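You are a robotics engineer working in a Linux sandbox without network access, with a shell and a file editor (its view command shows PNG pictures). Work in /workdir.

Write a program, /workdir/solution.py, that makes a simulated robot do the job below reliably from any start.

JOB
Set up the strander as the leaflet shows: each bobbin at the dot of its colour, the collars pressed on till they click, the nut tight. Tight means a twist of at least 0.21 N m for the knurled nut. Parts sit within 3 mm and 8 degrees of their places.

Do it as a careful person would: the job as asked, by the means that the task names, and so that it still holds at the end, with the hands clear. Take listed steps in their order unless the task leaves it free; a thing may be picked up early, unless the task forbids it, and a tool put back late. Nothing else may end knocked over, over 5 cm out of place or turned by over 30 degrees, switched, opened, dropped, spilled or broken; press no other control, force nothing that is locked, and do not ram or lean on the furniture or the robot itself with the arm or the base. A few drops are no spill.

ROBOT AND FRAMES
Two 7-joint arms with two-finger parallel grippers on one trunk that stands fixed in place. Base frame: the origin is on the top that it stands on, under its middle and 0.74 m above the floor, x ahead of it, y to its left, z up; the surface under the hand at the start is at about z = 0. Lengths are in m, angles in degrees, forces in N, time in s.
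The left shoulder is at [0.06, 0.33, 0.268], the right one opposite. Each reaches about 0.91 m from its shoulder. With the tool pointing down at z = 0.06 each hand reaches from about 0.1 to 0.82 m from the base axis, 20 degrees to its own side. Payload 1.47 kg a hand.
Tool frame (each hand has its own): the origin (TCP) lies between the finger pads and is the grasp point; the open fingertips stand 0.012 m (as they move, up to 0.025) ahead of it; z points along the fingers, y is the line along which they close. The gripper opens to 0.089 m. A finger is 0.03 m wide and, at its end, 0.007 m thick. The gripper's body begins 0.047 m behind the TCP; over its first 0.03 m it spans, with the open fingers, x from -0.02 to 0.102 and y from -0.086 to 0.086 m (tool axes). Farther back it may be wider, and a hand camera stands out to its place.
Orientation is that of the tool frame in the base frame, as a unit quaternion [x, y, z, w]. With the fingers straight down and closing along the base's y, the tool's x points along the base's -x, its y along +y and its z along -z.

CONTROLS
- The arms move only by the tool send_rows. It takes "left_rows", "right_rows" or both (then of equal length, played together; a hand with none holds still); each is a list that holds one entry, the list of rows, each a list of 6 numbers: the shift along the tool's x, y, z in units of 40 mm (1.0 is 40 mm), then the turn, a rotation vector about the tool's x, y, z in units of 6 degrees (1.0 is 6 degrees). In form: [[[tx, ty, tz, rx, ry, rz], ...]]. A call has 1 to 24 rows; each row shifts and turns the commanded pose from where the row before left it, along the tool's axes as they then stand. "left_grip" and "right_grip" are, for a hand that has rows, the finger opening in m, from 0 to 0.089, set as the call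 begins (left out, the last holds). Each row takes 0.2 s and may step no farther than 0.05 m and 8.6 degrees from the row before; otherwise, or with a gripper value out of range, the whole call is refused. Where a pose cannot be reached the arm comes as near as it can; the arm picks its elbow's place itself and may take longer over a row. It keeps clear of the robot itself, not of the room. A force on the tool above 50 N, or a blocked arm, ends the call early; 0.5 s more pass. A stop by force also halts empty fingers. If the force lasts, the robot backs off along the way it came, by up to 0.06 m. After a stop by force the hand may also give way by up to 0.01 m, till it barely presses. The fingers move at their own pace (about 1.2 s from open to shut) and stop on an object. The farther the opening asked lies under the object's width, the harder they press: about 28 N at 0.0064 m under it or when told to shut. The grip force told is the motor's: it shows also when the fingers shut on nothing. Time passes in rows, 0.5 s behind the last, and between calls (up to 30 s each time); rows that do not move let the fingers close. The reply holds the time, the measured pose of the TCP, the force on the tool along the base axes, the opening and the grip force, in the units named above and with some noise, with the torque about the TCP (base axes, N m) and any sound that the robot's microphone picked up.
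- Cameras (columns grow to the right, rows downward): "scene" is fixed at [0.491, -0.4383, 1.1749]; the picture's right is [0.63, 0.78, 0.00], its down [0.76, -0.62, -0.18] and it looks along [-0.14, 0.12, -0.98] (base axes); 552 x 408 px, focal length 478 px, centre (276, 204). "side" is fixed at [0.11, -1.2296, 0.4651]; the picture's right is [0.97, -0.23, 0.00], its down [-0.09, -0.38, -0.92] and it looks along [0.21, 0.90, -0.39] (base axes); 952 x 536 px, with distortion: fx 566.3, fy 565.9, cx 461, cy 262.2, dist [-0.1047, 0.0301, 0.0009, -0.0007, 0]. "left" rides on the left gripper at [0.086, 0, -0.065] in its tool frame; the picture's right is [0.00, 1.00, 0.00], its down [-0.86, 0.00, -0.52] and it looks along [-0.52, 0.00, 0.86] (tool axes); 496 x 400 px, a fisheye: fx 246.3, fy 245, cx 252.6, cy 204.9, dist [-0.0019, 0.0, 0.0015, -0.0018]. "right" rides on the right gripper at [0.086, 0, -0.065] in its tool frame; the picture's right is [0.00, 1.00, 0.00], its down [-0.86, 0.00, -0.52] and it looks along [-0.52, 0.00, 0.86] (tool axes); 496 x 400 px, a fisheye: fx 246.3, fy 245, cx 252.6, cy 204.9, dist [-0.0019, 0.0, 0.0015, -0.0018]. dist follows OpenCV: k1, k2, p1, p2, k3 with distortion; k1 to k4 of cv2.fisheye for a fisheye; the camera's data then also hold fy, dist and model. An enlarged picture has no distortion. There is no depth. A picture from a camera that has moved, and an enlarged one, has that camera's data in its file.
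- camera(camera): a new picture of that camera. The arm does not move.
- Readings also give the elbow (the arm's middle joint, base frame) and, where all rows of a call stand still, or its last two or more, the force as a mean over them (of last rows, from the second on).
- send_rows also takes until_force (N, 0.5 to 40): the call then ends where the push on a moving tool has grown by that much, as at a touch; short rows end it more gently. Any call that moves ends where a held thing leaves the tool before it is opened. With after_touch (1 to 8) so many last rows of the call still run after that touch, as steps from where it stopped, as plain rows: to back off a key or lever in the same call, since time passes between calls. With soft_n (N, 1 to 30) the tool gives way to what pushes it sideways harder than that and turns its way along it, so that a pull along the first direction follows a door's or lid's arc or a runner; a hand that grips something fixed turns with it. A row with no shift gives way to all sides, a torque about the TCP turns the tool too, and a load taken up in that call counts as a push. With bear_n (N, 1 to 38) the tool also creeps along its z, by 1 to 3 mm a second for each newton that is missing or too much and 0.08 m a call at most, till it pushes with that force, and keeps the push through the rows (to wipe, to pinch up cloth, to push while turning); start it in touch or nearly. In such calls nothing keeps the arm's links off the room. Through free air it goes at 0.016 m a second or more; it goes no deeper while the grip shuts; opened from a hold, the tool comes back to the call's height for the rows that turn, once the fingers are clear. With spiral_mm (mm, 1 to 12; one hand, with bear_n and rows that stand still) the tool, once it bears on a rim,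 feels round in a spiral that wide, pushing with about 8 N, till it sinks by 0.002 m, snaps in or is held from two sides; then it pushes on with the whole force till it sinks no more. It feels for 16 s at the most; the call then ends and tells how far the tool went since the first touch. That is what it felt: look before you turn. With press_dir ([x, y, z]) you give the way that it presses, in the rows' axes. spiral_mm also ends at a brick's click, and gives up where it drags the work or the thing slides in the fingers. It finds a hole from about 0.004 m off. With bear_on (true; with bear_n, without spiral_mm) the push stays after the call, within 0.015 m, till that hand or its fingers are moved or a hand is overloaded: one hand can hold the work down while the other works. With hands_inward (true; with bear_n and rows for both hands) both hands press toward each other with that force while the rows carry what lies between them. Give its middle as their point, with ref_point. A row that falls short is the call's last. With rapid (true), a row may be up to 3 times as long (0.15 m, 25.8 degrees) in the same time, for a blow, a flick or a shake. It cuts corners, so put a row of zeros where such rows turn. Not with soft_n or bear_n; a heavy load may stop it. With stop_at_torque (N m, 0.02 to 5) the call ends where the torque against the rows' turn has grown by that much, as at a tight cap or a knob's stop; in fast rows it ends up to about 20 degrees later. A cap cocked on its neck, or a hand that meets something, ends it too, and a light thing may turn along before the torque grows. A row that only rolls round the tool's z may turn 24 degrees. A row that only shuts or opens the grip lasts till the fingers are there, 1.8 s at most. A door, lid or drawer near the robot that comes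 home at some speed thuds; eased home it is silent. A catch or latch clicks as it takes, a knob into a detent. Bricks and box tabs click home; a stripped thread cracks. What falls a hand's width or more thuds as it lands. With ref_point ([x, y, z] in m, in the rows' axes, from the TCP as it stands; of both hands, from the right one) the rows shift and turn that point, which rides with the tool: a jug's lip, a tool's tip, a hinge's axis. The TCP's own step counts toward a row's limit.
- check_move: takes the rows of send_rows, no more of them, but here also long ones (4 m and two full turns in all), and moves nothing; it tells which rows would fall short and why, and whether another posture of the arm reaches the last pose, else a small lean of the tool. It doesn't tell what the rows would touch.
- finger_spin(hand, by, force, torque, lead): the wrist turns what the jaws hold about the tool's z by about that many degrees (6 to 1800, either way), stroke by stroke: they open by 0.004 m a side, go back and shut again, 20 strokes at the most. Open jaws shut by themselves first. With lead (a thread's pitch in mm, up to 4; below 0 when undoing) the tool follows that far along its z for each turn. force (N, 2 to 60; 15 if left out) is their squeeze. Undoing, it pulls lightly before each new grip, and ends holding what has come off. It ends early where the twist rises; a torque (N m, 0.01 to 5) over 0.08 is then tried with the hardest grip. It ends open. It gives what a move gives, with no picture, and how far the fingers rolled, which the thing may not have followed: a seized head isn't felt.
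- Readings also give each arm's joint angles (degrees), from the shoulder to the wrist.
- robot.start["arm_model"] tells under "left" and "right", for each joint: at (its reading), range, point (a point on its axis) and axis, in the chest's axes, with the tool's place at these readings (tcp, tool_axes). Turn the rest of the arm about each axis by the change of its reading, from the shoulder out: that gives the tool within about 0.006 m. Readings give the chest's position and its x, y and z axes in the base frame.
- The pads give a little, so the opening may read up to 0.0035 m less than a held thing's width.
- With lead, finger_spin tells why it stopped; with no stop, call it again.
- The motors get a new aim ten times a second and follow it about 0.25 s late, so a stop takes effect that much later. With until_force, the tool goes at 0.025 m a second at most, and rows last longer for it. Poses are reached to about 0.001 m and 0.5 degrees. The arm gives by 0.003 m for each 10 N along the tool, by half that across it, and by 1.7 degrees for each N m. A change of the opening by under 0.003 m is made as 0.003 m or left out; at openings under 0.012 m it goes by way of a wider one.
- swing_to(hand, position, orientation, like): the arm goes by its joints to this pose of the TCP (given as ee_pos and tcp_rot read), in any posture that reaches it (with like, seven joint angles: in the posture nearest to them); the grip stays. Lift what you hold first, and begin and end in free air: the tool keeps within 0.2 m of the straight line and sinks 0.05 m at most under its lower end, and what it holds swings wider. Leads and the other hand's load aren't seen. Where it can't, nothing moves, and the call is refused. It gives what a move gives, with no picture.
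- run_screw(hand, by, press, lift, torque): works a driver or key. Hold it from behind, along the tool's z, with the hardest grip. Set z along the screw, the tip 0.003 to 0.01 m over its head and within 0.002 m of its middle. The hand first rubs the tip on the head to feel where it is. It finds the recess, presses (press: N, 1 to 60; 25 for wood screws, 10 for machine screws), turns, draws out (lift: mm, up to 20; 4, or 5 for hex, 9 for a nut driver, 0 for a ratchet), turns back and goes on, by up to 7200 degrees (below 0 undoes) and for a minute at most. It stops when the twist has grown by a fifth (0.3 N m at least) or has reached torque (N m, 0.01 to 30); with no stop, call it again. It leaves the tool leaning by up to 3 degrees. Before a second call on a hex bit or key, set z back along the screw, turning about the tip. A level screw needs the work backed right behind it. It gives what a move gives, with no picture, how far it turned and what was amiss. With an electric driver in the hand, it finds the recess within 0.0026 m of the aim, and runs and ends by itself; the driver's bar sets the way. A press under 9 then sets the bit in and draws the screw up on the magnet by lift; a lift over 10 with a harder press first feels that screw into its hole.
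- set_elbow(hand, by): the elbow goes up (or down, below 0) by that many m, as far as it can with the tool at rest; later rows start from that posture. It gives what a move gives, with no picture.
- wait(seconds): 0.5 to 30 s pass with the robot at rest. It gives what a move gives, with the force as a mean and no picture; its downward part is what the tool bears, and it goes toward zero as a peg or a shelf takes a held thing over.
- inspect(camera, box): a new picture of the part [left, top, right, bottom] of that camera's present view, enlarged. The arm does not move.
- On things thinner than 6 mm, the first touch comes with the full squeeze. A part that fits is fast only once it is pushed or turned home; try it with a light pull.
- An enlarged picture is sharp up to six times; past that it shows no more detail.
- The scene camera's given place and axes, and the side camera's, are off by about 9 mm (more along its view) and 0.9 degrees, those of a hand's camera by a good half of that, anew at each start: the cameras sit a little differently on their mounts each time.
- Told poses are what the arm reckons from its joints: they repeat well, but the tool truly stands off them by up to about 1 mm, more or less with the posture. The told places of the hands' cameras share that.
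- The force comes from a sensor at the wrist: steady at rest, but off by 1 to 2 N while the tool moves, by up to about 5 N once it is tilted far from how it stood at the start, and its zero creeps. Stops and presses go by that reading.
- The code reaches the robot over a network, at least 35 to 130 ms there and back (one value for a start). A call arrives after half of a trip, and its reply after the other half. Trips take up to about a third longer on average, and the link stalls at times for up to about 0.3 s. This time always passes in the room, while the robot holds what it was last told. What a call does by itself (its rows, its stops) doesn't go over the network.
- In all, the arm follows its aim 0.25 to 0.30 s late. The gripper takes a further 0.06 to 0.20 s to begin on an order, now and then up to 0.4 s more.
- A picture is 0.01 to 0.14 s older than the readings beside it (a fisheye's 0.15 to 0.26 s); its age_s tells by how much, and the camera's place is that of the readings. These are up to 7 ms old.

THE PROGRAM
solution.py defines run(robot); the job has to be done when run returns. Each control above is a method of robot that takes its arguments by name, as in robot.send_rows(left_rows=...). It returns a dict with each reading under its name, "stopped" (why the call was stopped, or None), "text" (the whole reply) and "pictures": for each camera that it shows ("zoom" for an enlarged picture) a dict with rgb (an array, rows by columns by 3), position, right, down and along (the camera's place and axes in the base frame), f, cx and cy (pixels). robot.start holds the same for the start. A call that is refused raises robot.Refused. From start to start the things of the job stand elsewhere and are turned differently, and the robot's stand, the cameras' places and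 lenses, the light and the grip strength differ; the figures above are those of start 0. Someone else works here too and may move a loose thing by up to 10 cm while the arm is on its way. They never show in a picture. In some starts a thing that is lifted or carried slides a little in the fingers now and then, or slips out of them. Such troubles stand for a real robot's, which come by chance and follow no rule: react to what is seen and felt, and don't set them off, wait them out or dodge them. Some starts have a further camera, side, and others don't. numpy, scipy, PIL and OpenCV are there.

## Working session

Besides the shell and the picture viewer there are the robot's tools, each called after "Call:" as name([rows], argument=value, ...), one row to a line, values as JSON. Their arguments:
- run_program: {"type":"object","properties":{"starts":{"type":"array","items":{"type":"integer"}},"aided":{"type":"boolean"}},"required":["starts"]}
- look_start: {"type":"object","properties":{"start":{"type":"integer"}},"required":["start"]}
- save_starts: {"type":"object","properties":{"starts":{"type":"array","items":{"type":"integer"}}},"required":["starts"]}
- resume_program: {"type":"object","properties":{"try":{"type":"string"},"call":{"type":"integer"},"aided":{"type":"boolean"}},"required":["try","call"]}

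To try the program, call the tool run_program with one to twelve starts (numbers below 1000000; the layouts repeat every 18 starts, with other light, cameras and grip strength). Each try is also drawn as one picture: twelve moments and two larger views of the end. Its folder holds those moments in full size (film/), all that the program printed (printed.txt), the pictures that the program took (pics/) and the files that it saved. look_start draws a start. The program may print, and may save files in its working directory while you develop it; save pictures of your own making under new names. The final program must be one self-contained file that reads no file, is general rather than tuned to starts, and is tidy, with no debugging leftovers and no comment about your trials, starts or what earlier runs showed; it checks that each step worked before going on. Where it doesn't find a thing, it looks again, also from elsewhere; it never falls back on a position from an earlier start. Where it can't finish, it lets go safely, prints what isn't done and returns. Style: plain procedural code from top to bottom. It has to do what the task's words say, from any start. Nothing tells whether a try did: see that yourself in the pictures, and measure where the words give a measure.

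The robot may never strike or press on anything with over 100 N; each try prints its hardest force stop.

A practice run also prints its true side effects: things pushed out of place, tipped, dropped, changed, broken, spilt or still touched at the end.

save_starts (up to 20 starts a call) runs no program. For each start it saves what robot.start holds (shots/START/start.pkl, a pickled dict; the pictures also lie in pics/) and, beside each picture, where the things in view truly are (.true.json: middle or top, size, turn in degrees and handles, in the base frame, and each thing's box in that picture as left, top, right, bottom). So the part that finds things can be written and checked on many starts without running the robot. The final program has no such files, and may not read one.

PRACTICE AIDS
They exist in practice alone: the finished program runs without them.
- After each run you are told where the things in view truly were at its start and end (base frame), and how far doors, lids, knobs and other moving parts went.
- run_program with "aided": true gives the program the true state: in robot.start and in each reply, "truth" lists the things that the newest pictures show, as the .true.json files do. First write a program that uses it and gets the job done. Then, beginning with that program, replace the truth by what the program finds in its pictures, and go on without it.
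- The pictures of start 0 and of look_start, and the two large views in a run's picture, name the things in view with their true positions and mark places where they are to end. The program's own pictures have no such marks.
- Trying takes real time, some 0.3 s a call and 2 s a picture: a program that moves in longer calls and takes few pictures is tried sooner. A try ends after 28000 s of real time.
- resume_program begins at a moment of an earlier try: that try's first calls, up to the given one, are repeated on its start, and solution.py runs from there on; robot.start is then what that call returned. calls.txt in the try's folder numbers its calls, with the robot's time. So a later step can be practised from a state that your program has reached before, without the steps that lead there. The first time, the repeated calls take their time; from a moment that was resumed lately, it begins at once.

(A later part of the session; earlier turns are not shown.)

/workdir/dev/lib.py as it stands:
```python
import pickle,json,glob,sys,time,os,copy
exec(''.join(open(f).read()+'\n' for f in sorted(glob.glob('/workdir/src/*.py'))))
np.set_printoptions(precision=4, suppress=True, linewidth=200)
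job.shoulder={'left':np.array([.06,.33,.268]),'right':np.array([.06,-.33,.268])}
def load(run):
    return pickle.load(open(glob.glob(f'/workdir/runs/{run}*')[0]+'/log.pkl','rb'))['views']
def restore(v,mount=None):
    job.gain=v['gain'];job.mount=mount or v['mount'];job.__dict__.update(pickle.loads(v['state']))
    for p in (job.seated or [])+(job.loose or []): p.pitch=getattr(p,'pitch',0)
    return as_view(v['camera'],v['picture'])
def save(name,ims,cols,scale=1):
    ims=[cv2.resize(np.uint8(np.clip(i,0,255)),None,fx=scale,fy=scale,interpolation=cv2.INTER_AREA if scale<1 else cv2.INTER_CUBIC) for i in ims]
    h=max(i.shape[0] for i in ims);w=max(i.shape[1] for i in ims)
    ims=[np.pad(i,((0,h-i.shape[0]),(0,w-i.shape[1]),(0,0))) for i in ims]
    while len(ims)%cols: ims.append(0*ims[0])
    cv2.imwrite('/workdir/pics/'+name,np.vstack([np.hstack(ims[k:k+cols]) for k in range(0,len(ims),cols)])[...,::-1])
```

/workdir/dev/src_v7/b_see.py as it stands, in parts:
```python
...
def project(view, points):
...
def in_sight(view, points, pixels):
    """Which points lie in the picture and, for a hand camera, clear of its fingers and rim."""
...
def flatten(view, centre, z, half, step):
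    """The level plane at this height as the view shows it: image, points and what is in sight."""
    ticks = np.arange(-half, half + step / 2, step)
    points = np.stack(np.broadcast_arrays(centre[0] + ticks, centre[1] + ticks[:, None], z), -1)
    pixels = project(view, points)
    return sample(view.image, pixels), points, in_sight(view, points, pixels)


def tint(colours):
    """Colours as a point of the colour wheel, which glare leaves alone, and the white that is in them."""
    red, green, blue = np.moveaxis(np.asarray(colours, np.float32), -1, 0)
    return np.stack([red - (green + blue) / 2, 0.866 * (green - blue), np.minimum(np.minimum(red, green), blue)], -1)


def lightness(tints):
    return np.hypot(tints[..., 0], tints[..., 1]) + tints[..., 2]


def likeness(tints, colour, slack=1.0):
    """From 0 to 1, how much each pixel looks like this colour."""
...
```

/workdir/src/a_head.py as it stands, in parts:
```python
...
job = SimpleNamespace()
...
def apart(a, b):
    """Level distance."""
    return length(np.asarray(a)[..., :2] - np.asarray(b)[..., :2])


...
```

Call:
run_program(starts=[115,219,301,302,303,304,305,306,307,308,310,311])

```text
start 115: the program ran to its end; ended at 1801 s after 1202 calls; force stops 0; side effects: none; picture: runs/045_start115/film.png
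truly, at the start (base frame, m): red core bobbin middle [0.545, 0.342, 0.025], turned 169.0 degrees; blue core bobbin middle [0.107, 0.153, 0.025], turned -117.0 degrees; yellow core bobbin middle [0.27, 0.258, 0.025], turned 171.0 degrees; green core bobbin middle [0.389, 0.383, 0.025], turned 171.0 degrees; brown core bobbin middle [0.284, 0.371, 0.025], turned 104.0 degrees; white core bobbin middle [0.378, 0.251, 0.025], turned 94.0 degrees; lay plate middle [0.53, -0.253, 0.009], turned -78.0 degrees; die bridge middle [0.141, -0.13, 0.008], turned 81.0 degrees; closing die middle [0.301, -0.456, 0.011], turned -52.0 degrees; locking collar middle [0.252, -0.147, 0.008], turned -126.0 degrees; locking collar middle [0.307, -0.199, 0.008], turned 143.0 degrees; locking collar middle [0.258, -0.316, 0.008], turned -171.0 degrees; locking collar middle [0.306, -0.138, 0.008], turned -180.0 degrees; locking collar middle [0.257, -0.237, 0.008], turned -162.0 degrees; locking collar middle [0.397, -0.235, 0.008], turned 105.0 degrees; knurled nut middle [0.498, -0.371, 0.011], turned 46.0 degrees
truly, at the end (base frame, m): red core bobbin middle [0.238, 0.05, 0.065], turned -41.0 degrees; blue core bobbin middle [0.281, -0.026, 0.065], turned -27.0 degrees; yellow core bobbin middle [0.369, -0.026, 0.065], turned 171.0 degrees; green core bobbin middle [0.413, 0.049, 0.065], turned 84.0 degrees; brown core bobbin middle [0.369, 0.126, 0.065], turned 102.0 degrees; white core bobbin middle [0.281, 0.126, 0.065], turned 94.0 degrees; lay plate middle [0.325, 0.05, 0.134], turned -90.0 degrees; die bridge middle [0.325, 0.05, 0.193], turned 90.0 degrees; closing die middle [0.325, 0.05, 0.203], turned -53.0 degrees; locking collar middle [0.369, -0.026, 0.099],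 turned -111.0 degrees; locking collar middle [0.237, 0.05, 0.099], turned 144.0 degrees; locking collar middle [0.413, 0.05, 0.099], turned -171.0 degrees; locking collar middle [0.369, 0.126, 0.099], turned -178.0 degrees; locking collar middle [0.281, -0.026, 0.099], turned -177.0 degrees; locking collar middle [0.281, 0.126, 0.099], turned 106.0 degrees; knurled nut middle [0.325, 0.05, 0.153], turned 25.0 degrees
Trying again: the left hand was stopped in row 1 (left hand): the held thing left the tool; the commanded pose is now the measured one.
Trying again: the left hand was stopped in row 2 (left hand): the held thing left the tool; the commanded pose is now the measured one.
Trying again: the left hand was stopped in row 9 (left hand): the held thing left the tool; the commanded pose is now the measured one.
Trying again: the left hand was stopped in row 2 (left hand): the held thing left the tool; the commanded pose is now the measured one.
The strander is set up.
real 1666 s, robot 1801 s

start 219: the program ran to its end; ended at 1309 s after 853 calls; force stops 0; side effects: none; picture: runs/045_start219/film.png
truly, at the start (base frame, m): red core bobbin middle [0.454, 0.448, 0.025], turned 73.0 degrees; blue core bobbin middle [0.197, 0.457, 0.025], turned -78.0 degrees; yellow core bobbin middle [0.337, 0.57, 0.025], turned -178.0 degrees; green core bobbin middle [0.499, 0.533, 0.025], turned 51.0 degrees; brown core bobbin middle [0.19, 0.594, 0.025], turned -135.0 degrees; white core bobbin middle [0.339, 0.48, 0.025], turned -144.0 degrees; lay plate middle [0.463, 0.056, 0.009], turned 163.0 degrees; die bridge middle [0.106, -0.138, 0.008], turned 22.0 degrees; closing die middle [0.355, -0.102, 0.011], turned -95.0 degrees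; locking collar middle [0.224, 0.158, 0.008], turned -118.0 degrees; locking collar middle [0.171, -0.025, 0.008], turned 164.0 degrees; locking collar middle [0.262, 0.034, 0.008], turned -146.0 degrees; locking collar middle [0.329, 0.053, 0.008], turned 140.0 degrees; locking collar middle [0.299, -0.059, 0.008], turned 174.0 degrees; locking collar middle [0.522, -0.035, 0.008], turned 102.0 degrees; knurled nut middle [0.552, -0.123, 0.011], turned -7.0 degrees
truly, at the end (base frame, m): red core bobbin middle [0.238, 0.25, 0.065], turned 88.0 degrees; blue core bobbin middle [0.281, 0.174, 0.065], turned -32.0 degrees; yellow core bobbin middle [0.369, 0.174, 0.065], turned -179.0 degrees; green core bobbin middle [0.413, 0.25, 0.065], turned 51.0 degrees; brown core bobbin middle [0.369, 0.326, 0.065], turned -135.0 degrees; white core bobbin middle [0.281, 0.326, 0.065], turned -127.0 degrees; lay plate middle [0.325, 0.25, 0.134], turned 150.0 degrees; die bridge middle [0.325, 0.25, 0.193], turned 90.0 degrees; closing die middle [0.325, 0.25, 0.203], turned -95.0 degrees; locking collar middle [0.369, 0.326, 0.099], turned -73.0 degrees; locking collar middle [0.237, 0.25, 0.099], turned 163.0 degrees; locking collar middle [0.281, 0.174, 0.099], turned -116.0 degrees; locking collar middle [0.413, 0.25, 0.099], turned 141.0 degrees; locking collar middle [0.281, 0.326, 0.099], turned 174.0 degrees; locking collar middle [0.369, 0.174, 0.099], turned 103.0 degrees; knurled nut middle [0.325, 0.25, 0.153], turned -23.0 degrees
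Trying again: the white bobbin is not where it was.
The strander is set up.
real 1166 s, robot 1309 s

start 301: the program ran to its end; ended at 1348 s after 889 calls; force stops 0; side effects: none; picture: runs/045_start301/film.png
truly, at the start (base frame, m): red core bobbin middle [0.436, -0.015, 0.025], turned 79.0 degrees; blue core bobbin middle [0.163, -0.017, 0.025], turned 95.0 degrees; yellow core bobbin middle [0.363, 0.097, 0.025], turned 99.0 degrees; green core bobbin middle [0.588, 0.102, 0.025], turned 173.0 degrees; brown core bobbin middle [0.281, 0.061, 0.025], turned -88.0 degrees; white core bobbin middle [0.429, -0.092, 0.025], turned 100.0 degrees; lay plate middle [0.371, -0.678, 0.009], turned -21.0 degrees; die bridge middle [0.095, -0.59, 0.008], turned -64.0 degrees; closing die middle [0.464, -0.548, 0.011], turned 32.0 degrees; locking collar middle [0.216, -0.335, 0.008], turned 135.0 degrees; locking collar middle [0.215, -0.506, 0.008], turned -180.0 degrees; locking collar middle [0.223, -0.612, 0.008], turned 151.0 degrees; locking collar middle [0.368, -0.44, 0.008], turned -157.0 degrees; locking collar middle [0.339, -0.544, 0.008], turned 172.0 degrees; locking collar middle [0.412, -0.575, 0.008], turned -178.0 degrees; knurled nut middle [0.455, -0.418, 0.011], turned -141.0 degrees
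truly, at the end (base frame, m): red core bobbin middle [0.238, -0.25, 0.065], turned 49.0 degrees; blue core bobbin middle [0.282, -0.326, 0.065], turned 110.0 degrees; yellow core bobbin middle [0.37, -0.326, 0.065], turned 48.0 degrees; green core bobbin middle [0.413, -0.249, 0.065], turned 143.0 degrees; brown core bobbin middle [0.368, -0.174, 0.065], turned -88.0 degrees; white core bobbin middle [0.281, -0.173, 0.065], turned 84.0 degrees; lay plate middle [0.325, -0.25, 0.134], turned -30.0 degrees; die bridge middle [0.324, -0.25, 0.193], turned -90.0 degrees; closing die middle [0.324, -0.251, 0.203], turned 34.0 degrees; locking collar middle [0.369, -0.174, 0.099], turned 148.0 degrees; locking collar middle [0.237, -0.25, 0.099], turned -170.0 degrees; locking collar middle [0.281, -0.174, 0.099], turned 151.0 degrees; locking collar middle [0.413, -0.25, 0.099], turned -156.0 degrees; locking collar middle [0.281, -0.326, 0.099], turned 171.0 degrees; locking collar middle [0.369, -0.326, 0.099], turned -162.0 degrees; knurled nut middle [0.325, -0.25, 0.153], turned -156.0 degrees
Trying again: the yellow bobbin is not where it was.
Trying again: the right hand was stopped in row 2 (right hand): the held thing left the tool; the commanded pose is now the measured one.
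The strander is set up.
real 1162 s, robot 1348 s

start 302: the program ran to its end; ended at 1323 s after 862 calls; force stops 0; side effects: none; picture: runs/045_start302/film.png
truly, at the start (base frame, m): red core bobbin middle [0.41, 0.366, 0.025], turned 100.0 degrees; blue core bobbin middle [0.251, 0.286, 0.025], turned -151.0 degrees; yellow core bobbin middle [0.247, 0.482, 0.025], turned 0.0 degrees; green core bobbin middle [0.371, 0.516, 0.025], turned 10.0 degrees; brown core bobbin middle [0.205, 0.393, 0.025], turned 20.0 degrees; white core bobbin middle [0.314, 0.364, 0.025], turned 179.0 degrees; lay plate middle [0.433, -0.376, 0.009], turned -72.0 degrees; die bridge middle [0.127, 0.112, 0.008], turned 103.0 degrees; closing die middle [0.075, -0.077, 0.011], turned -143.0 degrees; locking collar middle [0.242, -0.106, 0.008], turned -135.0 degrees; locking collar middle [0.208, -0.172, 0.008], turned 155.0 degrees; locking collar middle [0.313, -0.145, 0.008], turned 90.0 degrees; locking collar middle [0.39, -0.1, 0.008], turned -46.0 degrees; locking collar middle [0.291, -0.082, 0.008], turned -19.0 degrees; locking collar middle [0.323, -0.235, 0.008], turned -55.0 degrees; knurled nut middle [0.462, -0.282, 0.011], turned 125.0 degrees
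truly, at the end (base frame, m): red core bobbin middle [0.237, 0.1, 0.065], turned 70.0 degrees; blue core bobbin middle [0.281, 0.024, 0.065], turned -166.0 degrees; yellow core bobbin middle [0.368, 0.024, 0.065], turned 0.0 degrees; green core bobbin middle [0.413, 0.1, 0.065], turned 10.0 degrees; brown core bobbin middle [0.369, 0.176, 0.065], turned 6.0 degrees; white core bobbin middle [0.281, 0.176, 0.065], turned 179.0 degrees; lay plate middle [0.325, 0.1, 0.134], turned -90.0 degrees; die bridge middle [0.325, 0.099, 0.193], turned 90.0 degrees; closing die middle [0.325, 0.099, 0.203], turned -142.0 degrees; locking collar middle [0.281, 0.176, 0.099], turned -135.0 degrees; locking collar middle [0.369, 0.024, 0.099], turned 155.0 degrees; locking collar middle [0.237, 0.1, 0.099], turned 93.0 degrees; locking collar middle [0.413, 0.1, 0.099], turned -47.0 degrees; locking collar middle [0.369, 0.176, 0.099], turned -18.0 degrees; locking collar middle [0.281, 0.024, 0.099], turned -55.0 degrees; knurled nut middle [0.325, 0.1, 0.153], turned 107.0 degrees
Trying again: the fingers missed the collar.
The strander is set up.
real 1202 s, robot 1323 s

start 303: the program ran to its end; ended at 4296 s after 3845 calls; force stops 0; side effects: none; picture: runs/045_start303/film.png
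truly, at the start (base frame, m): red core bobbin middle [0.716, -0.147, 0.025], turned -70.0 degrees; blue core bobbin middle [0.657, 0.173, 0.025], turned 144.0 degrees; yellow core bobbin middle [0.866, -0.011, 0.025], turned 127.0 degrees; green core bobbin middle [0.795, -0.289, 0.025], turned 172.0 degrees; brown core bobbin middle [0.812, 0.081, 0.025], turned 78.0 degrees; white core bobbin middle [0.796, -0.128, 0.025], turned 88.0 degrees; lay plate middle [0.365, -0.163, 0.009], turned -180.0 degrees; die bridge middle [0.425, 0.179, 0.008], turned -5.0 degrees; closing die middle [0.185, -0.1, 0.011], turned 0.0 degrees; locking collar middle [0.369, -0.067, 0.008], turned 104.0 degrees; locking collar middle [0.262, 0.066, 0.008], turned 71.0 degrees; locking collar middle [0.202, 0.103, 0.008], turned -106.0 degrees; locking collar middle [0.325, -0.018, 0.008], turned 172.0 degrees; locking collar middle [0.272, -0.159, 0.008], turned 105.0 degrees; locking collar middle [0.229, 0.004, 0.008], turned -141.0 degrees; knurled nut middle [0.129, -0.134, 0.011], turned 51.0 degrees
truly, at the end (base frame, m): red core bobbin middle [0.55, 0.062, 0.065], turned -25.0 degrees; blue core bobbin middle [0.474, 0.019, 0.065], turned 159.0 degrees; yellow core bobbin middle [0.474, -0.069, 0.065], turned 97.0 degrees; green core bobbin middle [0.551, -0.113, 0.065], turned -53.0 degrees; brown core bobbin middle [0.626, -0.069, 0.065], turned 93.0 degrees; white core bobbin middle [0.796, -0.128, 0.025], turned 88.0 degrees; lay plate middle [0.365, -0.163, 0.009], turned -180.0 degrees; die bridge middle [0.425, 0.179, 0.008], turned -5.0 degrees; closing die middle [0.185, -0.1, 0.011], turned 0.0 degrees; locking collar middle [0.369, -0.067, 0.008], turned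 104.0 degrees; locking collar middle [0.262, 0.066, 0.008], turned 71.0 degrees; locking collar middle [0.202, 0.103, 0.008], turned -106.0 degrees; locking collar middle [0.325, -0.018, 0.008], turned 172.0 degrees; locking collar middle [0.272, -0.159, 0.008], turned 105.0 degrees; locking collar middle [0.229, 0.004, 0.008], turned -141.0 degrees; knurled nut middle [0.129, -0.134, 0.011], turned 51.0 degrees
Trying again: the white bobbin is not to be found.
Trying again: the white bobbin is not to be found.
Trying again: the white bobbin is not to be found.
Trying again: the white bobbin is not to be found.
Trying again: the white bobbin is not to be found.
Trying again: the white bobbin is not to be found.
Trying again: the white bobbin is not to be found.
Trying again: the white bobbin is not to be found.
Giving up: the white bobbin is not to be found. Not done: white bobbin, collar, collar, collar, collar, collar, collar, plate, nut, bridge, die.
real 3590 s, robot 4296 s

start 304: the program ran to its end; ended at 1301 s after 836 calls; force stops 0; side effects: none; picture: runs/045_start304/film.png
truly, at the start (base frame, m): red core bobbin middle [0.42, 0.448, 0.025], turned 169.0 degrees; blue core bobbin middle [0.161, 0.496, 0.025], turned 170.0 degrees; yellow core bobbin middle [0.345, 0.554, 0.025], turned 13.0 degrees; green core bobbin middle [0.45, 0.649, 0.025], turned -117.0 degrees; brown core bobbin middle [0.107, 0.584, 0.025], turned -9.0 degrees; white core bobbin middle [0.333, 0.452, 0.025], turned -151.0 degrees; lay plate middle [0.442, -0.026, 0.009], turned 174.0 degrees; die bridge middle [0.191, -0.024, 0.008], turned -92.0 degrees; closing die middle [0.052, 0.109, 0.011], turned 135.0 degrees; locking collar middle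 [0.296, 0.046, 0.008], turned 124.0 degrees; locking collar middle [0.289, -0.032, 0.008], turned 7.0 degrees; locking collar middle [0.373, -0.196, 0.008], turned -68.0 degrees; locking collar middle [0.438, 0.067, 0.008], turned 76.0 degrees; locking collar middle [0.361, 0.02, 0.008], turned 166.0 degrees; locking collar middle [0.261, -0.151, 0.008], turned -92.0 degrees; knurled nut middle [0.254, -0.229, 0.011], turned 29.0 degrees
truly, at the end (base frame, m): red core bobbin middle [0.237, 0.249, 0.065], turned -146.0 degrees; blue core bobbin middle [0.281, 0.173, 0.065], turned 125.0 degrees; yellow core bobbin middle [0.369, 0.174, 0.065], turned 13.0 degrees; green core bobbin middle [0.413, 0.249, 0.065], turned -133.0 degrees; brown core bobbin middle [0.369, 0.326, 0.065], turned -9.0 degrees; white core bobbin middle [0.281, 0.326, 0.065], turned 180.0 degrees; lay plate middle [0.325, 0.25, 0.134], turned 150.0 degrees; die bridge middle [0.325, 0.25, 0.193], turned -90.0 degrees; closing die middle [0.326, 0.25, 0.203], turned 135.0 degrees; locking collar middle [0.369, 0.326, 0.099], turned 124.0 degrees; locking collar middle [0.281, 0.174, 0.099], turned 37.0 degrees; locking collar middle [0.237, 0.25, 0.099], turned -69.0 degrees; locking collar middle [0.413, 0.25, 0.099], turned 76.0 degrees; locking collar middle [0.281, 0.326, 0.099], turned 151.0 degrees; locking collar middle [0.369, 0.174, 0.099], turned -93.0 degrees; knurled nut middle [0.325, 0.25, 0.153], turned 11.0 degrees
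Trying again: the plate sits askew in the fingers.
The strander is set up.
real 1099 s, robot 1300 s

start 305: the program ran to its end; ended at 1344 s after 877 calls; force stops 0; side effects: none; picture: runs/045_start305/film.png
truly, at the start (base frame, m): red core bobbin middle [0.435, 0.136, 0.025], turned -73.0 degrees; blue core bobbin middle [0.227, 0.098, 0.025], turned -156.0 degrees; yellow core bobbin middle [0.385, 0.263, 0.025], turned 66.0 degrees; green core bobbin middle [0.494, 0.295, 0.025], turned -132.0 degrees; brown core bobbin middle [0.135, 0.247, 0.025], turned -24.0 degrees; white core bobbin middle [0.258, 0.189, 0.025], turned 151.0 degrees; lay plate middle [0.452, -0.21, 0.009], turned -133.0 degrees; die bridge middle [0.232, -0.512, 0.008], turned 105.0 degrees; closing die middle [0.182, -0.113, 0.011], turned 30.0 degrees; locking collar middle [0.231, -0.263, 0.008], turned -77.0 degrees; locking collar middle [0.275, -0.32, 0.008], turned -177.0 degrees; locking collar middle [0.39, -0.496, 0.008], turned -39.0 degrees; locking collar middle [0.321, -0.281, 0.008], turned -148.0 degrees; locking collar middle [0.327, -0.223, 0.008], turned -148.0 degrees; locking collar middle [0.361, -0.402, 0.008], turned -42.0 degrees; knurled nut middle [0.627, -0.329, 0.011], turned -1.0 degrees
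truly, at the end (base frame, m): red core bobbin middle [0.237, -0.05, 0.065], turned -88.0 degrees; blue core bobbin middle [0.282, -0.126, 0.065], turned -156.0 degrees; yellow core bobbin middle [0.37, -0.126, 0.065], turned 65.0 degrees; green core bobbin middle [0.413, -0.051, 0.065], turned 145.0 degrees; brown core bobbin middle [0.37, 0.026, 0.065], turned -9.0 degrees; white core bobbin middle [0.282, 0.026, 0.065], turned 166.0 degrees; lay plate middle [0.325, -0.05, 0.134], turned -150.0 degrees; die bridge middle [0.325, -0.05, 0.193], turned 90.0 degrees; closing die middle [0.326, -0.05, 0.203], turned 60.0 degrees; locking collar middle [0.413, -0.05, 0.099], turned -78.0 degrees; locking collar middle [0.369, -0.126, 0.099], turned -162.0 degrees; locking collar middle [0.237, -0.05, 0.099], turned -43.0 degrees; locking collar middle [0.281, -0.126, 0.099], turned -133.0 degrees; locking collar middle [0.369, 0.026, 0.099], turned -101.0 degrees; locking collar middle [0.281, 0.026, 0.099], turned -42.0 degrees; knurled nut middle [0.325, -0.05, 0.153], turned -18.0 degrees
Trying again: the green bobbin is not where it was.
The strander is set up.
real 1148 s, robot 1344 s

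start 306: the program ran to its end; ended at 1327 s after 905 calls; force stops 0; side effects: none; picture: runs/045_start306/film.png
truly, at the start (base frame, m): red core bobbin middle [0.435, -0.11, 0.025], turned 43.0 degrees; blue core bobbin middle [0.182, -0.038, 0.025], turned 56.0 degrees; yellow core bobbin middle [0.331, 0.079, 0.025], turned -159.0 degrees; green core bobbin middle [0.543, 0.009, 0.025], turned 21.0 degrees; brown core bobbin middle [0.223, 0.085, 0.025], turned 39.0 degrees; white core bobbin middle [0.271, -0.008, 0.025], turned -78.0 degrees; lay plate middle [0.459, -0.696, 0.009], turned -98.0 degrees; die bridge middle [0.148, -0.581, 0.008], turned -54.0 degrees; closing die middle [0.451, -0.46, 0.011], turned 164.0 degrees; locking collar middle [0.235, -0.374, 0.008], turned 63.0 degrees; locking collar middle [0.422, -0.407, 0.008], turned -20.0 degrees; locking collar middle [0.406, -0.517, 0.008], turned -179.0 degrees; locking collar middle [0.283, -0.501, 0.008], turned 165.0 degrees; locking collar middle [0.347, -0.452, 0.008], turned -177.0 degrees; locking collar middle [0.446, -0.564, 0.008], turned -126.0 degrees; knurled nut middle [0.61, -0.555, 0.011], turned 39.0 degrees
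truly, at the end (base frame, m): red core bobbin middle [0.236, -0.25, 0.065], turned 28.0 degrees; blue core bobbin middle [0.282, -0.326, 0.065], turned 70.0 degrees; yellow core bobbin middle [0.369, -0.326, 0.065], turned -159.0 degrees; green core bobbin middle [0.413, -0.25, 0.065], turned -24.0 degrees; brown core bobbin middle [0.369, -0.174, 0.065], turned 39.0 degrees; white core bobbin middle [0.281, -0.173, 0.065], turned -100.0 degrees; lay plate middle [0.325, -0.25, 0.134], turned -90.0 degrees; die bridge middle [0.325, -0.25, 0.193], turned -90.0 degrees; closing die middle [0.325, -0.249, 0.203], turned 164.0 degrees; locking collar middle [0.369, -0.174, 0.099], turned 154.0 degrees; locking collar middle [0.369, -0.326, 0.099], turned -21.0 degrees; locking collar middle [0.237, -0.25, 0.099], turned -179.0 degrees; locking collar middle [0.281, -0.326, 0.099], turned 163.0 degrees; locking collar middle [0.413, -0.25, 0.099], turned -178.0 degrees; locking collar middle [0.281, -0.174, 0.099], turned -112.0 degrees; knurled nut middle [0.325, -0.25, 0.153], turned 24.0 degrees
Trying again: the red bobbin is not where it was.
Trying again: the left hand was stopped in row 2 (left hand): the held thing left the tool; the commanded pose is now the measured one.
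The strander is set up.
real 1130 s, robot 1327 s

start 307: the program ran to its end; ended at 1225 s after 836 calls; force stops 0; side effects: none; picture: runs/045_start307/film.png
truly, at the start (base frame, m): red core bobbin middle [0.441, -0.085, 0.025], turned -133.0 degrees; blue core bobbin middle [0.202, -0.136, 0.025], turned 94.0 degrees; yellow core bobbin middle [0.245, -0.01, 0.025], turned -175.0 degrees; green core bobbin middle [0.449, 0.056, 0.025], turned 80.0 degrees; brown core bobbin middle [0.146, -0.014, 0.025], turned 58.0 degrees; white core bobbin middle [0.343, 0.008, 0.025], turned 166.0 degrees; lay plate middle [0.544, -0.598, 0.009], turned -35.0 degrees; die bridge middle [0.085, -0.631, 0.008], turned -63.0 degrees; closing die middle [0.304, -0.736, 0.011], turned 6.0 degrees; locking collar middle [0.278, -0.424, 0.008], turned 153.0 degrees; locking collar middle [0.211, -0.49, 0.008], turned 104.0 degrees; locking collar middle [0.28, -0.552, 0.008], turned 164.0 degrees; locking collar middle [0.474, -0.32, 0.008], turned -24.0 degrees; locking collar middle [0.383, -0.486, 0.008], turned -16.0 degrees; locking collar middle [0.39, -0.621, 0.008], turned -134.0 degrees; knurled nut middle [0.463, -0.712, 0.011], turned 118.0 degrees
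truly, at the end (base frame, m): red core bobbin middle [0.237, -0.25, 0.065], turned -134.0 degrees; blue core bobbin middle [0.281, -0.326, 0.065], turned 64.0 degrees; yellow core bobbin middle [0.369, -0.326, 0.065], turned -175.0 degrees; green core bobbin middle [0.412, -0.25, 0.065], turned 66.0 degrees; brown core bobbin middle [0.368, -0.174, 0.065], turned 60.0 degrees; white core bobbin middle [0.281, -0.174, 0.065], turned 135.0 degrees; lay plate middle [0.325, -0.25, 0.134], turned -30.0 degrees; die bridge middle [0.324, -0.25, 0.193], turned -90.0 degrees; closing die middle [0.324, -0.25, 0.203], turned -38.0 degrees; locking collar middle [0.369, -0.174, 0.099], turned 168.0 degrees; locking collar middle [0.413, -0.25, 0.099], turned 103.0 degrees; locking collar middle [0.281, -0.174, 0.099], turned -166.0 degrees; locking collar middle [0.369, -0.326, 0.099], turned -44.0 degrees; locking collar middle [0.281, -0.326, 0.099], turned -17.0 degrees; locking collar middle [0.237, -0.25, 0.099], turned -134.0 degrees; knurled nut middle [0.325, -0.25, 0.153], turned 103.0 degrees
Trying again: the right hand was stopped in row 1 (right hand): the held thing left the tool; the commanded pose is now the measured one.
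The strander is set up.
real 1042 s, robot 1225 s

start 308: the program ran to its end; ended at 1215 s after 806 calls; force stops 0; side effects: none; picture: runs/045_start308/film.png
truly, at the start (base frame, m): red core bobbin middle [0.421, 0.155, 0.025], turned 151.0 degrees; blue core bobbin middle [0.233, 0.125, 0.025], turned -145.0 degrees; yellow core bobbin middle [0.347, 0.313, 0.025], turned -119.0 degrees; green core bobbin middle [0.586, 0.277, 0.025], turned -120.0 degrees; brown core bobbin middle [0.219, 0.272, 0.025], turned 3.0 degrees; white core bobbin middle [0.333, 0.212, 0.025], turned -117.0 degrees; lay plate middle [0.451, -0.234, 0.009], turned 11.0 degrees; die bridge middle [0.327, -0.555, 0.008], turned -157.0 degrees; closing die middle [0.363, -0.426, 0.011], turned -140.0 degrees; locking collar middle [0.184, -0.094, 0.008], turned 123.0 degrees; locking collar middle [0.184, -0.269, 0.008], turned 37.0 degrees; locking collar middle [0.29, -0.369, 0.008], turned 172.0 degrees; locking collar middle [0.304, -0.238, 0.008], turned 160.0 degrees; locking collar middle [0.297, -0.294, 0.008], turned 149.0 degrees; locking collar middle [0.353, -0.298, 0.008], turned 145.0 degrees; knurled nut middle [0.488, -0.346, 0.011], turned 22.0 degrees
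truly, at the end (base frame, m): red core bobbin middle [0.237, -0.05, 0.065], turned 121.0 degrees; blue core bobbin middle [0.281, -0.126, 0.065], turned -145.0 degrees; yellow core bobbin middle [0.369, -0.126, 0.065], turned -135.0 degrees; green core bobbin middle [0.413, -0.05, 0.065], turned -103.0 degrees; brown core bobbin middle [0.369, 0.026, 0.065], turned 3.0 degrees; white core bobbin middle [0.281, 0.026, 0.065], turned -87.0 degrees; lay plate middle [0.325, -0.05, 0.134], turned 30.0 degrees; die bridge middle [0.325, -0.051, 0.193], turned -90.0 degrees; closing die middle [0.325, -0.05, 0.203], turned -136.0 degrees; locking collar middle [0.369, -0.126, 0.099], turned 131.0 degrees; locking collar middle [0.369, 0.026, 0.099], turned 38.0 degrees; locking collar middle [0.281, -0.126, 0.099], turned 172.0 degrees; locking collar middle [0.413, -0.05, 0.099], turned 159.0 degrees; locking collar middle [0.237, -0.05, 0.099], turned 149.0 degrees; locking collar middle [0.281, 0.026, 0.099], turned 163.0 degrees; knurled nut middle [0.325, -0.05, 0.153], turned 4.0 degrees
The strander is set up.
real 1058 s, robot 1215 s

start 310: the program ran to its end; ended at 1276 s after 856 calls; force stops 0; side effects: none; picture: runs/045_start310/film.png
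truly, at the start (base frame, m): red core bobbin middle [0.464, 0.332, 0.025], turned -177.0 degrees; blue core bobbin middle [0.182, 0.145, 0.025], turned -166.0 degrees; yellow core bobbin middle [0.237, 0.234, 0.025], turned 106.0 degrees; green core bobbin middle [0.433, 0.424, 0.025], turned 148.0 degrees; brown core bobbin middle [0.283, 0.373, 0.025], turned 121.0 degrees; white core bobbin middle [0.381, 0.301, 0.025], turned -33.0 degrees; lay plate middle [0.434, -0.216, 0.009], turned -86.0 degrees; die bridge middle [0.277, -0.42, 0.008], turned -160.0 degrees; closing die middle [0.432, -0.116, 0.011], turned -4.0 degrees; locking collar middle [0.211, -0.176, 0.008], turned -157.0 degrees; locking collar middle [0.21, -0.222, 0.008], turned 178.0 degrees; locking collar middle [0.315, -0.313, 0.008], turned 160.0 degrees; locking collar middle [0.413, -0.055, 0.008], turned 44.0 degrees; locking collar middle [0.351, -0.24, 0.008], turned 160.0 degrees; locking collar middle [0.267, -0.313, 0.008], turned -126.0 degrees; knurled nut middle [0.552, -0.318, 0.011], turned -36.0 degrees
truly, at the end (base frame, m): red core bobbin middle [0.238, 0.05, 0.065], turned 153.0 degrees; blue core bobbin middle [0.282, -0.026, 0.065], turned -136.0 degrees; yellow core bobbin middle [0.368, -0.027, 0.065], turned 107.0 degrees; green core bobbin middle [0.413, 0.049, 0.065], turned 163.0 degrees; brown core bobbin middle [0.369, 0.125, 0.065], turned 121.0 degrees; white core bobbin middle [0.281, 0.126, 0.065], turned -48.0 degrees; lay plate middle [0.325, 0.05, 0.134], turned -90.0 degrees; die bridge middle [0.325, 0.05, 0.193], turned -90.0 degrees; closing die middle [0.325, 0.05, 0.203], turned -4.0 degrees; locking collar middle [0.281, -0.026, 0.099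], turned -156.0 degrees; locking collar middle [0.413, 0.05, 0.099], turned 177.0 degrees; locking collar middle [0.237, 0.05, 0.099], turned 160.0 degrees; locking collar middle [0.369, 0.126, 0.099], turned -76.0 degrees; locking collar middle [0.281, 0.126, 0.099], turned 160.0 degrees; locking collar middle [0.369, -0.026, 0.099], turned -109.0 degrees; knurled nut middle [0.325, 0.05, 0.153], turned -53.0 degrees
Trying again: the fingers met something beside the yellow bobbin.
The strander is set up.
real 1114 s, robot 1276 s

start 311: the program ran to its end; ended at 1542 s after 1005 calls; force stops 0; side effects: none; picture: runs/045_start311/film.png
truly, at the start (base frame, m): red core bobbin middle [0.436, 0.15, 0.025], turned 158.0 degrees; blue core bobbin middle [0.199, 0.329, 0.025], turned -147.0 degrees; yellow core bobbin middle [0.412, 0.353, 0.025], turned -176.0 degrees; green core bobbin middle [0.429, 0.439, 0.025], turned 106.0 degrees; brown core bobbin middle [0.149, 0.436, 0.025], turned -109.0 degrees; white core bobbin middle [0.334, 0.289, 0.025], turned 163.0 degrees; lay plate middle [0.488, -0.191, 0.009], turned 65.0 degrees; die bridge middle [0.164, 0.05, 0.008], turned 99.0 degrees; closing die middle [0.167, -0.299, 0.011], turned -172.0 degrees; locking collar middle [0.39, -0.167, 0.008], turned -165.0 degrees; locking collar middle [0.202, -0.157, 0.008], turned -172.0 degrees; locking collar middle [0.27, -0.241, 0.008], turned -165.0 degrees; locking collar middle [0.237, -0.107, 0.008], turned 172.0 degrees; locking collar middle [0.311, -0.188, 0.008], turned -171.0 degrees; locking collar middle [0.449, -0.324, 0.008], turned 19.0 degrees; knurled nut middle [0.347, -0.338, 0.011], turned 46.0 degrees
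truly, at the end (base frame, m): red core bobbin middle [0.237, 0.051, 0.065], turned 143.0 degrees; blue core bobbin middle [0.281, -0.026, 0.065], turned -177.0 degrees; yellow core bobbin middle [0.368, -0.026, 0.065], turned 170.0 degrees; green core bobbin middle [0.412, 0.049, 0.065], turned 121.0 degrees; brown core bobbin middle [0.369, 0.126, 0.065], turned -124.0 degrees; white core bobbin middle [0.281, 0.126, 0.065], turned -167.0 degrees; lay plate middle [0.325, 0.05, 0.134], turned 90.0 degrees; die bridge middle [0.325, 0.049, 0.193], turned 90.0 degrees; closing die middle [0.325, 0.049, 0.203], turned -171.0 degrees; locking collar middle [0.281, 0.126, 0.099], turned -165.0 degrees; locking collar middle [0.413, 0.05, 0.099], turned -172.0 degrees; locking collar middle [0.369, -0.026, 0.099], turned -165.0 degrees; locking collar middle [0.369, 0.126, 0.099], turned -143.0 degrees; locking collar middle [0.237, 0.05, 0.099], turned -170.0 degrees; locking collar middle [0.281, -0.026, 0.099], turned 34.0 degrees; knurled nut middle [0.325, 0.05, 0.153], turned 29.0 degrees
Trying again: the blue bobbin does not go on.
The strander is set up.
real 1347 s, robot 1542 s
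```

```bash
cd /workdir; grep -E "look_at|find |strays|pose_in|state|SETBACK in find" runs/045_start303/trace.txt | cut -c1-170 | head -70; python3 - <<'E'
exec(open('/workdir/dev/lib.py').read())
V=load('045_start303');ims=[]
for i,v in enumerate(V[:90]):
    if 'take_picture' not in v['by']: continue
    view=restore(v);p=np.array([0.796,-0.128,0.05]);px=project(view,p)
    if not in_sight(view,p,px): continue
    im,pts,_=flatten(view,p,0.05,0.06,0.001);r=apart(pts,p)
    c=np.median(im[(r>0.0155)&(r<0.0215)],0);k=np.median(im[(r>0.007)&(r<0.011)],0)
    print(i,v['camera'],c.round(),k.round(),'like %.2f'%likeness(tint(c),'white',1.3),'core %.0f'%lightness(tint(k)),'off %.2f'%(apart(p,view.position)/(view.position[2]-.05)),job.gain[v['camera']]);ims.append(im)
save('m.png',ims,10)
E
```

```text
 173.7 ---- state 1 red bobbin
 199.9 look_at (array([ 0.7171, -0.1451,  0.    ]), 13)
 199.9 find ('red bobbin', array([ 0.7178, -0.1464,  0.    ]), 0)
 243.2 ---- state 2 blue bobbin
 269.8 look_at (array([0.6571, 0.1729, 0.    ]), 12)
 269.8 find ('blue bobbin', array([0.6586, 0.1727, 0.    ]), 0)
 303.4 ---- state 3 yellow bobbin
 326.1 look_at (array([ 0.8005, -0.1446,  0.    ]), 12)
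 335.6 look_at (array([ 0.8665, -0.0096,  0.    ]), 12)
 335.6 find ('yellow bobbin', array([ 0.8674, -0.0097,  0.    ]), 0)
 404.9 look_at (array([0.65, 0.15, 0.  ]), 12)
 404.9 find ('yellow bobbin', array([0.652 , 0.1488, 0.    ]), 0)
 439.1 ---- state 4 green bobbin
 463.1 look_at (array([ 0.796 , -0.2886,  0.    ]), 11)
 463.1 find ('green bobbin', array([ 0.7963, -0.2886,  0.    ]), 0)
 507.4 ---- state 5 brown bobbin
 538.5 look_at (array([0.8125, 0.0819, 0.    ]), 11)
 538.5 find ('brown bobbin', array([0.8132, 0.0811, 0.    ]), 0)
 569.5 look_at (array([0.7 , 0.15, 0.  ]), 11)
 569.5 find ('brown bobbin', array([0.7024, 0.1501, 0.    ]), 0)
 602.8 ---- state 6 white bobbin
 632.1 look_at (array([ 0.7975, -0.1281,  0.    ]), 10)
 639.1 look_at (array([ 0.7975, -0.1281,  0.    ]), 9)
 639.1 strays_in ('white bobbin', [[0.8, -0.126, 0.0]])
 646.0 pose_in ('white bobbin', 'sure 0.70', array([ 0.7964, -0.1282,  0.    ]), 0, 0, 'TRUE', [])
 656.9 look_at (array([ 0.7964, -0.1282,  0.    ]), 10)
 664.5 look_at (array([ 0.7964, -0.1282,  0.    ]), 9)
 664.5 strays_in ('white bobbin', [[0.798, -0.126, 0.0]])
 670.4 pose_in ('white bobbin', 'sure 0.69', array([ 0.7963, -0.1283,  0.    ]), 0, 0, 'TRUE', [])
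 681.4 look_at (array([ 0.7963, -0.1283,  0.    ]), 10)
 688.4 look_at (array([ 0.7963, -0.1283,  0.    ]), 9)
 688.4 strays_in ('white bobbin', [[0.798, -0.126, 0.0]])
 694.2 pose_in ('white bobbin', 'sure 0.69', array([ 0.7965, -0.1282,  0.    ]), 0, 0, 'TRUE', [])
 705.1 look_at (array([ 0.7965, -0.1282,  0.    ]), 10)
 712.7 look_at (array([ 0.7965, -0.1282,  0.    ]), 9)
 712.7 strays_in ('white bobbin', [[0.798, -0.126, 0.0]])
 718.8 pose_in ('white bobbin', 'sure 0.69', array([ 0.7965, -0.1283,  0.    ]), 0, 0, 'TRUE', [])
 729.3 look_at (array([ 0.7965, -0.1283,  0.    ]), 10)
 736.3 look_at (array([ 0.7965, -0.1283,  0.    ]), 9)
 736.3 strays_in ('white bobbin', [[0.799, -0.126, 0.0]])
 742.5 pose_in ('white bobbin', 'sure 0.69', array([ 0.7964, -0.1281,  0.    ]), 0, 0, 'TRUE', [])
 752.6 look_at (array([ 0.7964, -0.1281,  0.    ]), 10)
 758.0 look_at (array([ 0.7964, -0.1281,  0.    ]), 9)
 758.0 strays_in ('white bobbin', [[0.798, -0.126, 0.0]])
 764.0 pose_in ('white bobbin', 'sure 0.69', array([ 0.7964, -0.1281,  0.    ]), 0, 0, 'TRUE', [])
 775.1 look_at (array([ 0.7964, -0.1281,  0.    ]), 10)
 782.3 look_at (array([ 0.7964, -0.1281,  0.    ]), 9)
 782.3 strays_in ('white bobbin', [[0.798, -0.126, 0.0]])
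 788.2 pose_in ('white bobbin', 'sure 0.70', array([ 0.7965, -0.1281,  0.    ]), 0, 0, 'TRUE', [])
 798.1 look_at (array([ 0.7965, -0.1281,  0.    ]), 10)
 805.3 look_at (array([ 0.7965, -0.1281,  0.    ]), 9)
 805.3 strays_in ('white bobbin', [[0.798, -0.126, 0.0]])
 812.0 pose_in ('white bobbin', 'sure 0.69', array([ 0.7963, -0.1284,  0.    ]), 0, 0, 'TRUE', [])
 822.9 look_at (array([ 0.7963, -0.1284,  0.    ]), 10)
 829.9 look_at (array([ 0.7963, -0.1284,  0.    ]), 9)
 829.9 strays_in ('white bobbin', [[0.798, -0.126, 0.0]])
 836.4 pose_in ('white bobbin', 'sure 0.69', array([ 0.7965, -0.1282,  0.    ]), 0, 0, 'TRUE', [])
 847.5 look_at (array([ 0.7965, -0.1282,  0.    ]), 10)
 853.1 look_at (array([ 0.7965, -0.1282,  0.    ]), 9)
 853.1 strays_in ('white bobbin', [[0.798, -0.126, 0.0]])
 859.6 pose_in ('white bobbin', 'sure 0.68', array([ 0.7963, -0.1281,  0.    ]), 0, 0, 'TRUE', [])
 870.0 look_at (array([ 0.7963, -0.1281,  0.    ]), 10)
 876.8 look_at (array([ 0.7963, -0.1281,  0.    ]), 9)
 876.8 strays_in ('white bobbin', [[0.798, -0.126, 0.0]])
 884.5 pose_in ('white bobbin', 'sure 0.69', array([ 0.7965, -0.1282,  0.    ]), 0, 0, 'TRUE', [])
 894.5 look_at (array([ 0.7965, -0.1282,  0.    ]), 10)
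 901.4 look_at (array([ 0.7965, -0.1282,  0.    ]), 9)
 901.4 strays_in ('white bobbin', [[0.798, -0.126, 0.0]])
 908.4 pose_in ('white bobbin', 'sure 0.69', array([ 0.7964, -0.1284,  0.    ]), 0, 0, 'TRUE', [])
 918.7 look_at (array([ 0.7964, -0.1284,  0.    ]), 10)
0 right [146. 111.  81.] [152. 138. 113.] like 0.05 core 147 off 0.67 [1.2387 1.1317 0.9334]
16 right [209. 189. 153.] [56. 52. 46.] like 0.49 core 55 off 0.04 [1.2387 1.1317 0.9334]
24 right [227. 206. 167.] [61. 58. 50.] like 0.43 core 60 off 0.10 [1.2387 1.1317 0.9334]
31 right [219. 199. 162.] [83. 78. 67.] like 0.50 core 81 off 0.74 [1.2387 1.1317 0.9334]
35 left [181. 168. 143.] [46. 44. 39.] like 0.63 core 46 off 1.01 [1.0797 1.0447 0.9316]
41 right [232. 210. 171.] [63. 59. 51.] like 0.42 core 61 off 0.11 [1.2387 1.1317 0.9334]
42 right [204. 185. 150.] [54. 50. 44.] like 0.50 core 53 off 0.10 [1.2387 1.1317 0.9334]
44 right [201. 182. 148.] [52. 49. 43.] like 0.50 core 51 off 0.11 [1.2387 1.1317 0.9334]
45 right [219. 199. 161.] [58. 55. 47.] like 0.45 core 57 off 0.10 [1.2387 1.1317 0.9334]
47 right [208. 188. 153.] [55. 51. 44.] like 0.49 core 53 off 0.10 [1.2387 1.1317 0.9334]
48 right [234. 211. 171.] [63. 58. 50.] like 0.41 core 61 off 0.10 [1.2387 1.1317 0.9334]
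50 right [214. 194. 157.] [57. 54. 46.] like 0.48 core 56 off 0.11 [1.2387 1.1317 0.9334]
51 right [214. 193. 157.] [56. 53. 45.] like 0.49 core 55 off 0.10 [1.2387 1.1317 0.9334]
53 right [228. 206. 168.] [60. 56. 49.] like 0.44 core 59 off 0.11 [1.2387 1.1317 0.9334]
54 right [194. 176. 142.] [50. 47. 41.] like 0.50 core 49 off 0.10 [1.2387 1.1317 0.9334]
56 right [229. 208. 169.] [61. 57. 50.] like 0.43 core 60 off 0.11 [1.2387 1.1317 0.9334]
57 right [220. 199. 162.] [59. 55. 48.] like 0.45 core 58 off 0.10 [1.2387 1.1317 0.9334]
59 right [208. 188. 153.] [55. 51. 45.] like 0.49 core 54 off 0.11 [1.2387 1.1317 0.9334]
60 right [210. 190. 154.] [56. 52. 45.] like 0.48 core 55 off 0.10 [1.2387 1.1317 0.9334]
62 right [210. 190. 154.] [56. 52. 45.] like 0.49 core 54 off 0.11 [1.2387 1.1317 0.9334]
63 right [217. 196. 159.] [57. 53. 47.] like 0.47 core 56 off 0.10 [1.2387 1.1317 0.9334]
65 right [195. 177. 144.] [50. 47. 41.] like 0.51 core 49 off 0.11 [1.2387 1.1317 0.9334]
66 right [212. 192. 156.] [56. 52. 45.] like 0.48 core 55 off 0.10 [1.2387 1.1317 0.9334]
68 right [219. 198. 161.] [58. 55. 47.] like 0.46 core 57 off 0.11 [1.2387 1.1317 0.9334]
69 right [213. 193. 157.] [56. 53. 46.] like 0.48 core 55 off 0.10 [1.2387 1.1317 0.9334]
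71 right [223. 202. 164.] [60. 56. 49.] like 0.45 core 58 off 0.11 [1.2387 1.1317 0.9334]
72 right [215. 195. 158.] [57. 53. 46.] like 0.47 core 55 off 0.10 [1.2387 1.1317 0.9334]
74 right [220. 199. 161.] [59. 55. 48.] like 0.47 core 58 off 0.11 [1.2387 1.1317 0.9334]
75 right [213. 193. 157.] [56. 53. 46.] like 0.48 core 55 off 0.10 [1.2387 1.1317 0.9334]
77 right [219. 199. 161.] [58. 55. 48.] like 0.45 core 57 off 0.11 [1.2387 1.1317 0.9334]
78 right [204. 184. 150.] [53. 50. 44.] like 0.50 core 52 off 0.10 [1.2387 1.1317 0.9334]
80 right [213. 193. 157.] [56. 52. 45.] like 0.47 core 54 off 0.11 [1.2387 1.1317 0.9334]
81 right [206. 186. 151.] [54. 50. 44.] like 0.51 core 53 off 0.10 [1.2387 1.1317 0.9334]
84 right [215. 194. 158.] [57. 53. 46.] like 0.49 core 56 off 0.10 [1.2387 1.1317 0.9334]
85 right [231. 209. 169.] [63. 59. 51.] like 0.41 core 61 off 0.10 [1.2387 1.1317 0.9334]
87 right [219. 198. 161.] [58. 54. 47.] like 0.47 core 57 off 0.10 [1.2387 1.1317 0.9334]
88 right [202. 183. 148.] [54. 51. 44.] like 0.51 core 53 off 0.10 [1.2387 1.1317 0.9334]
```

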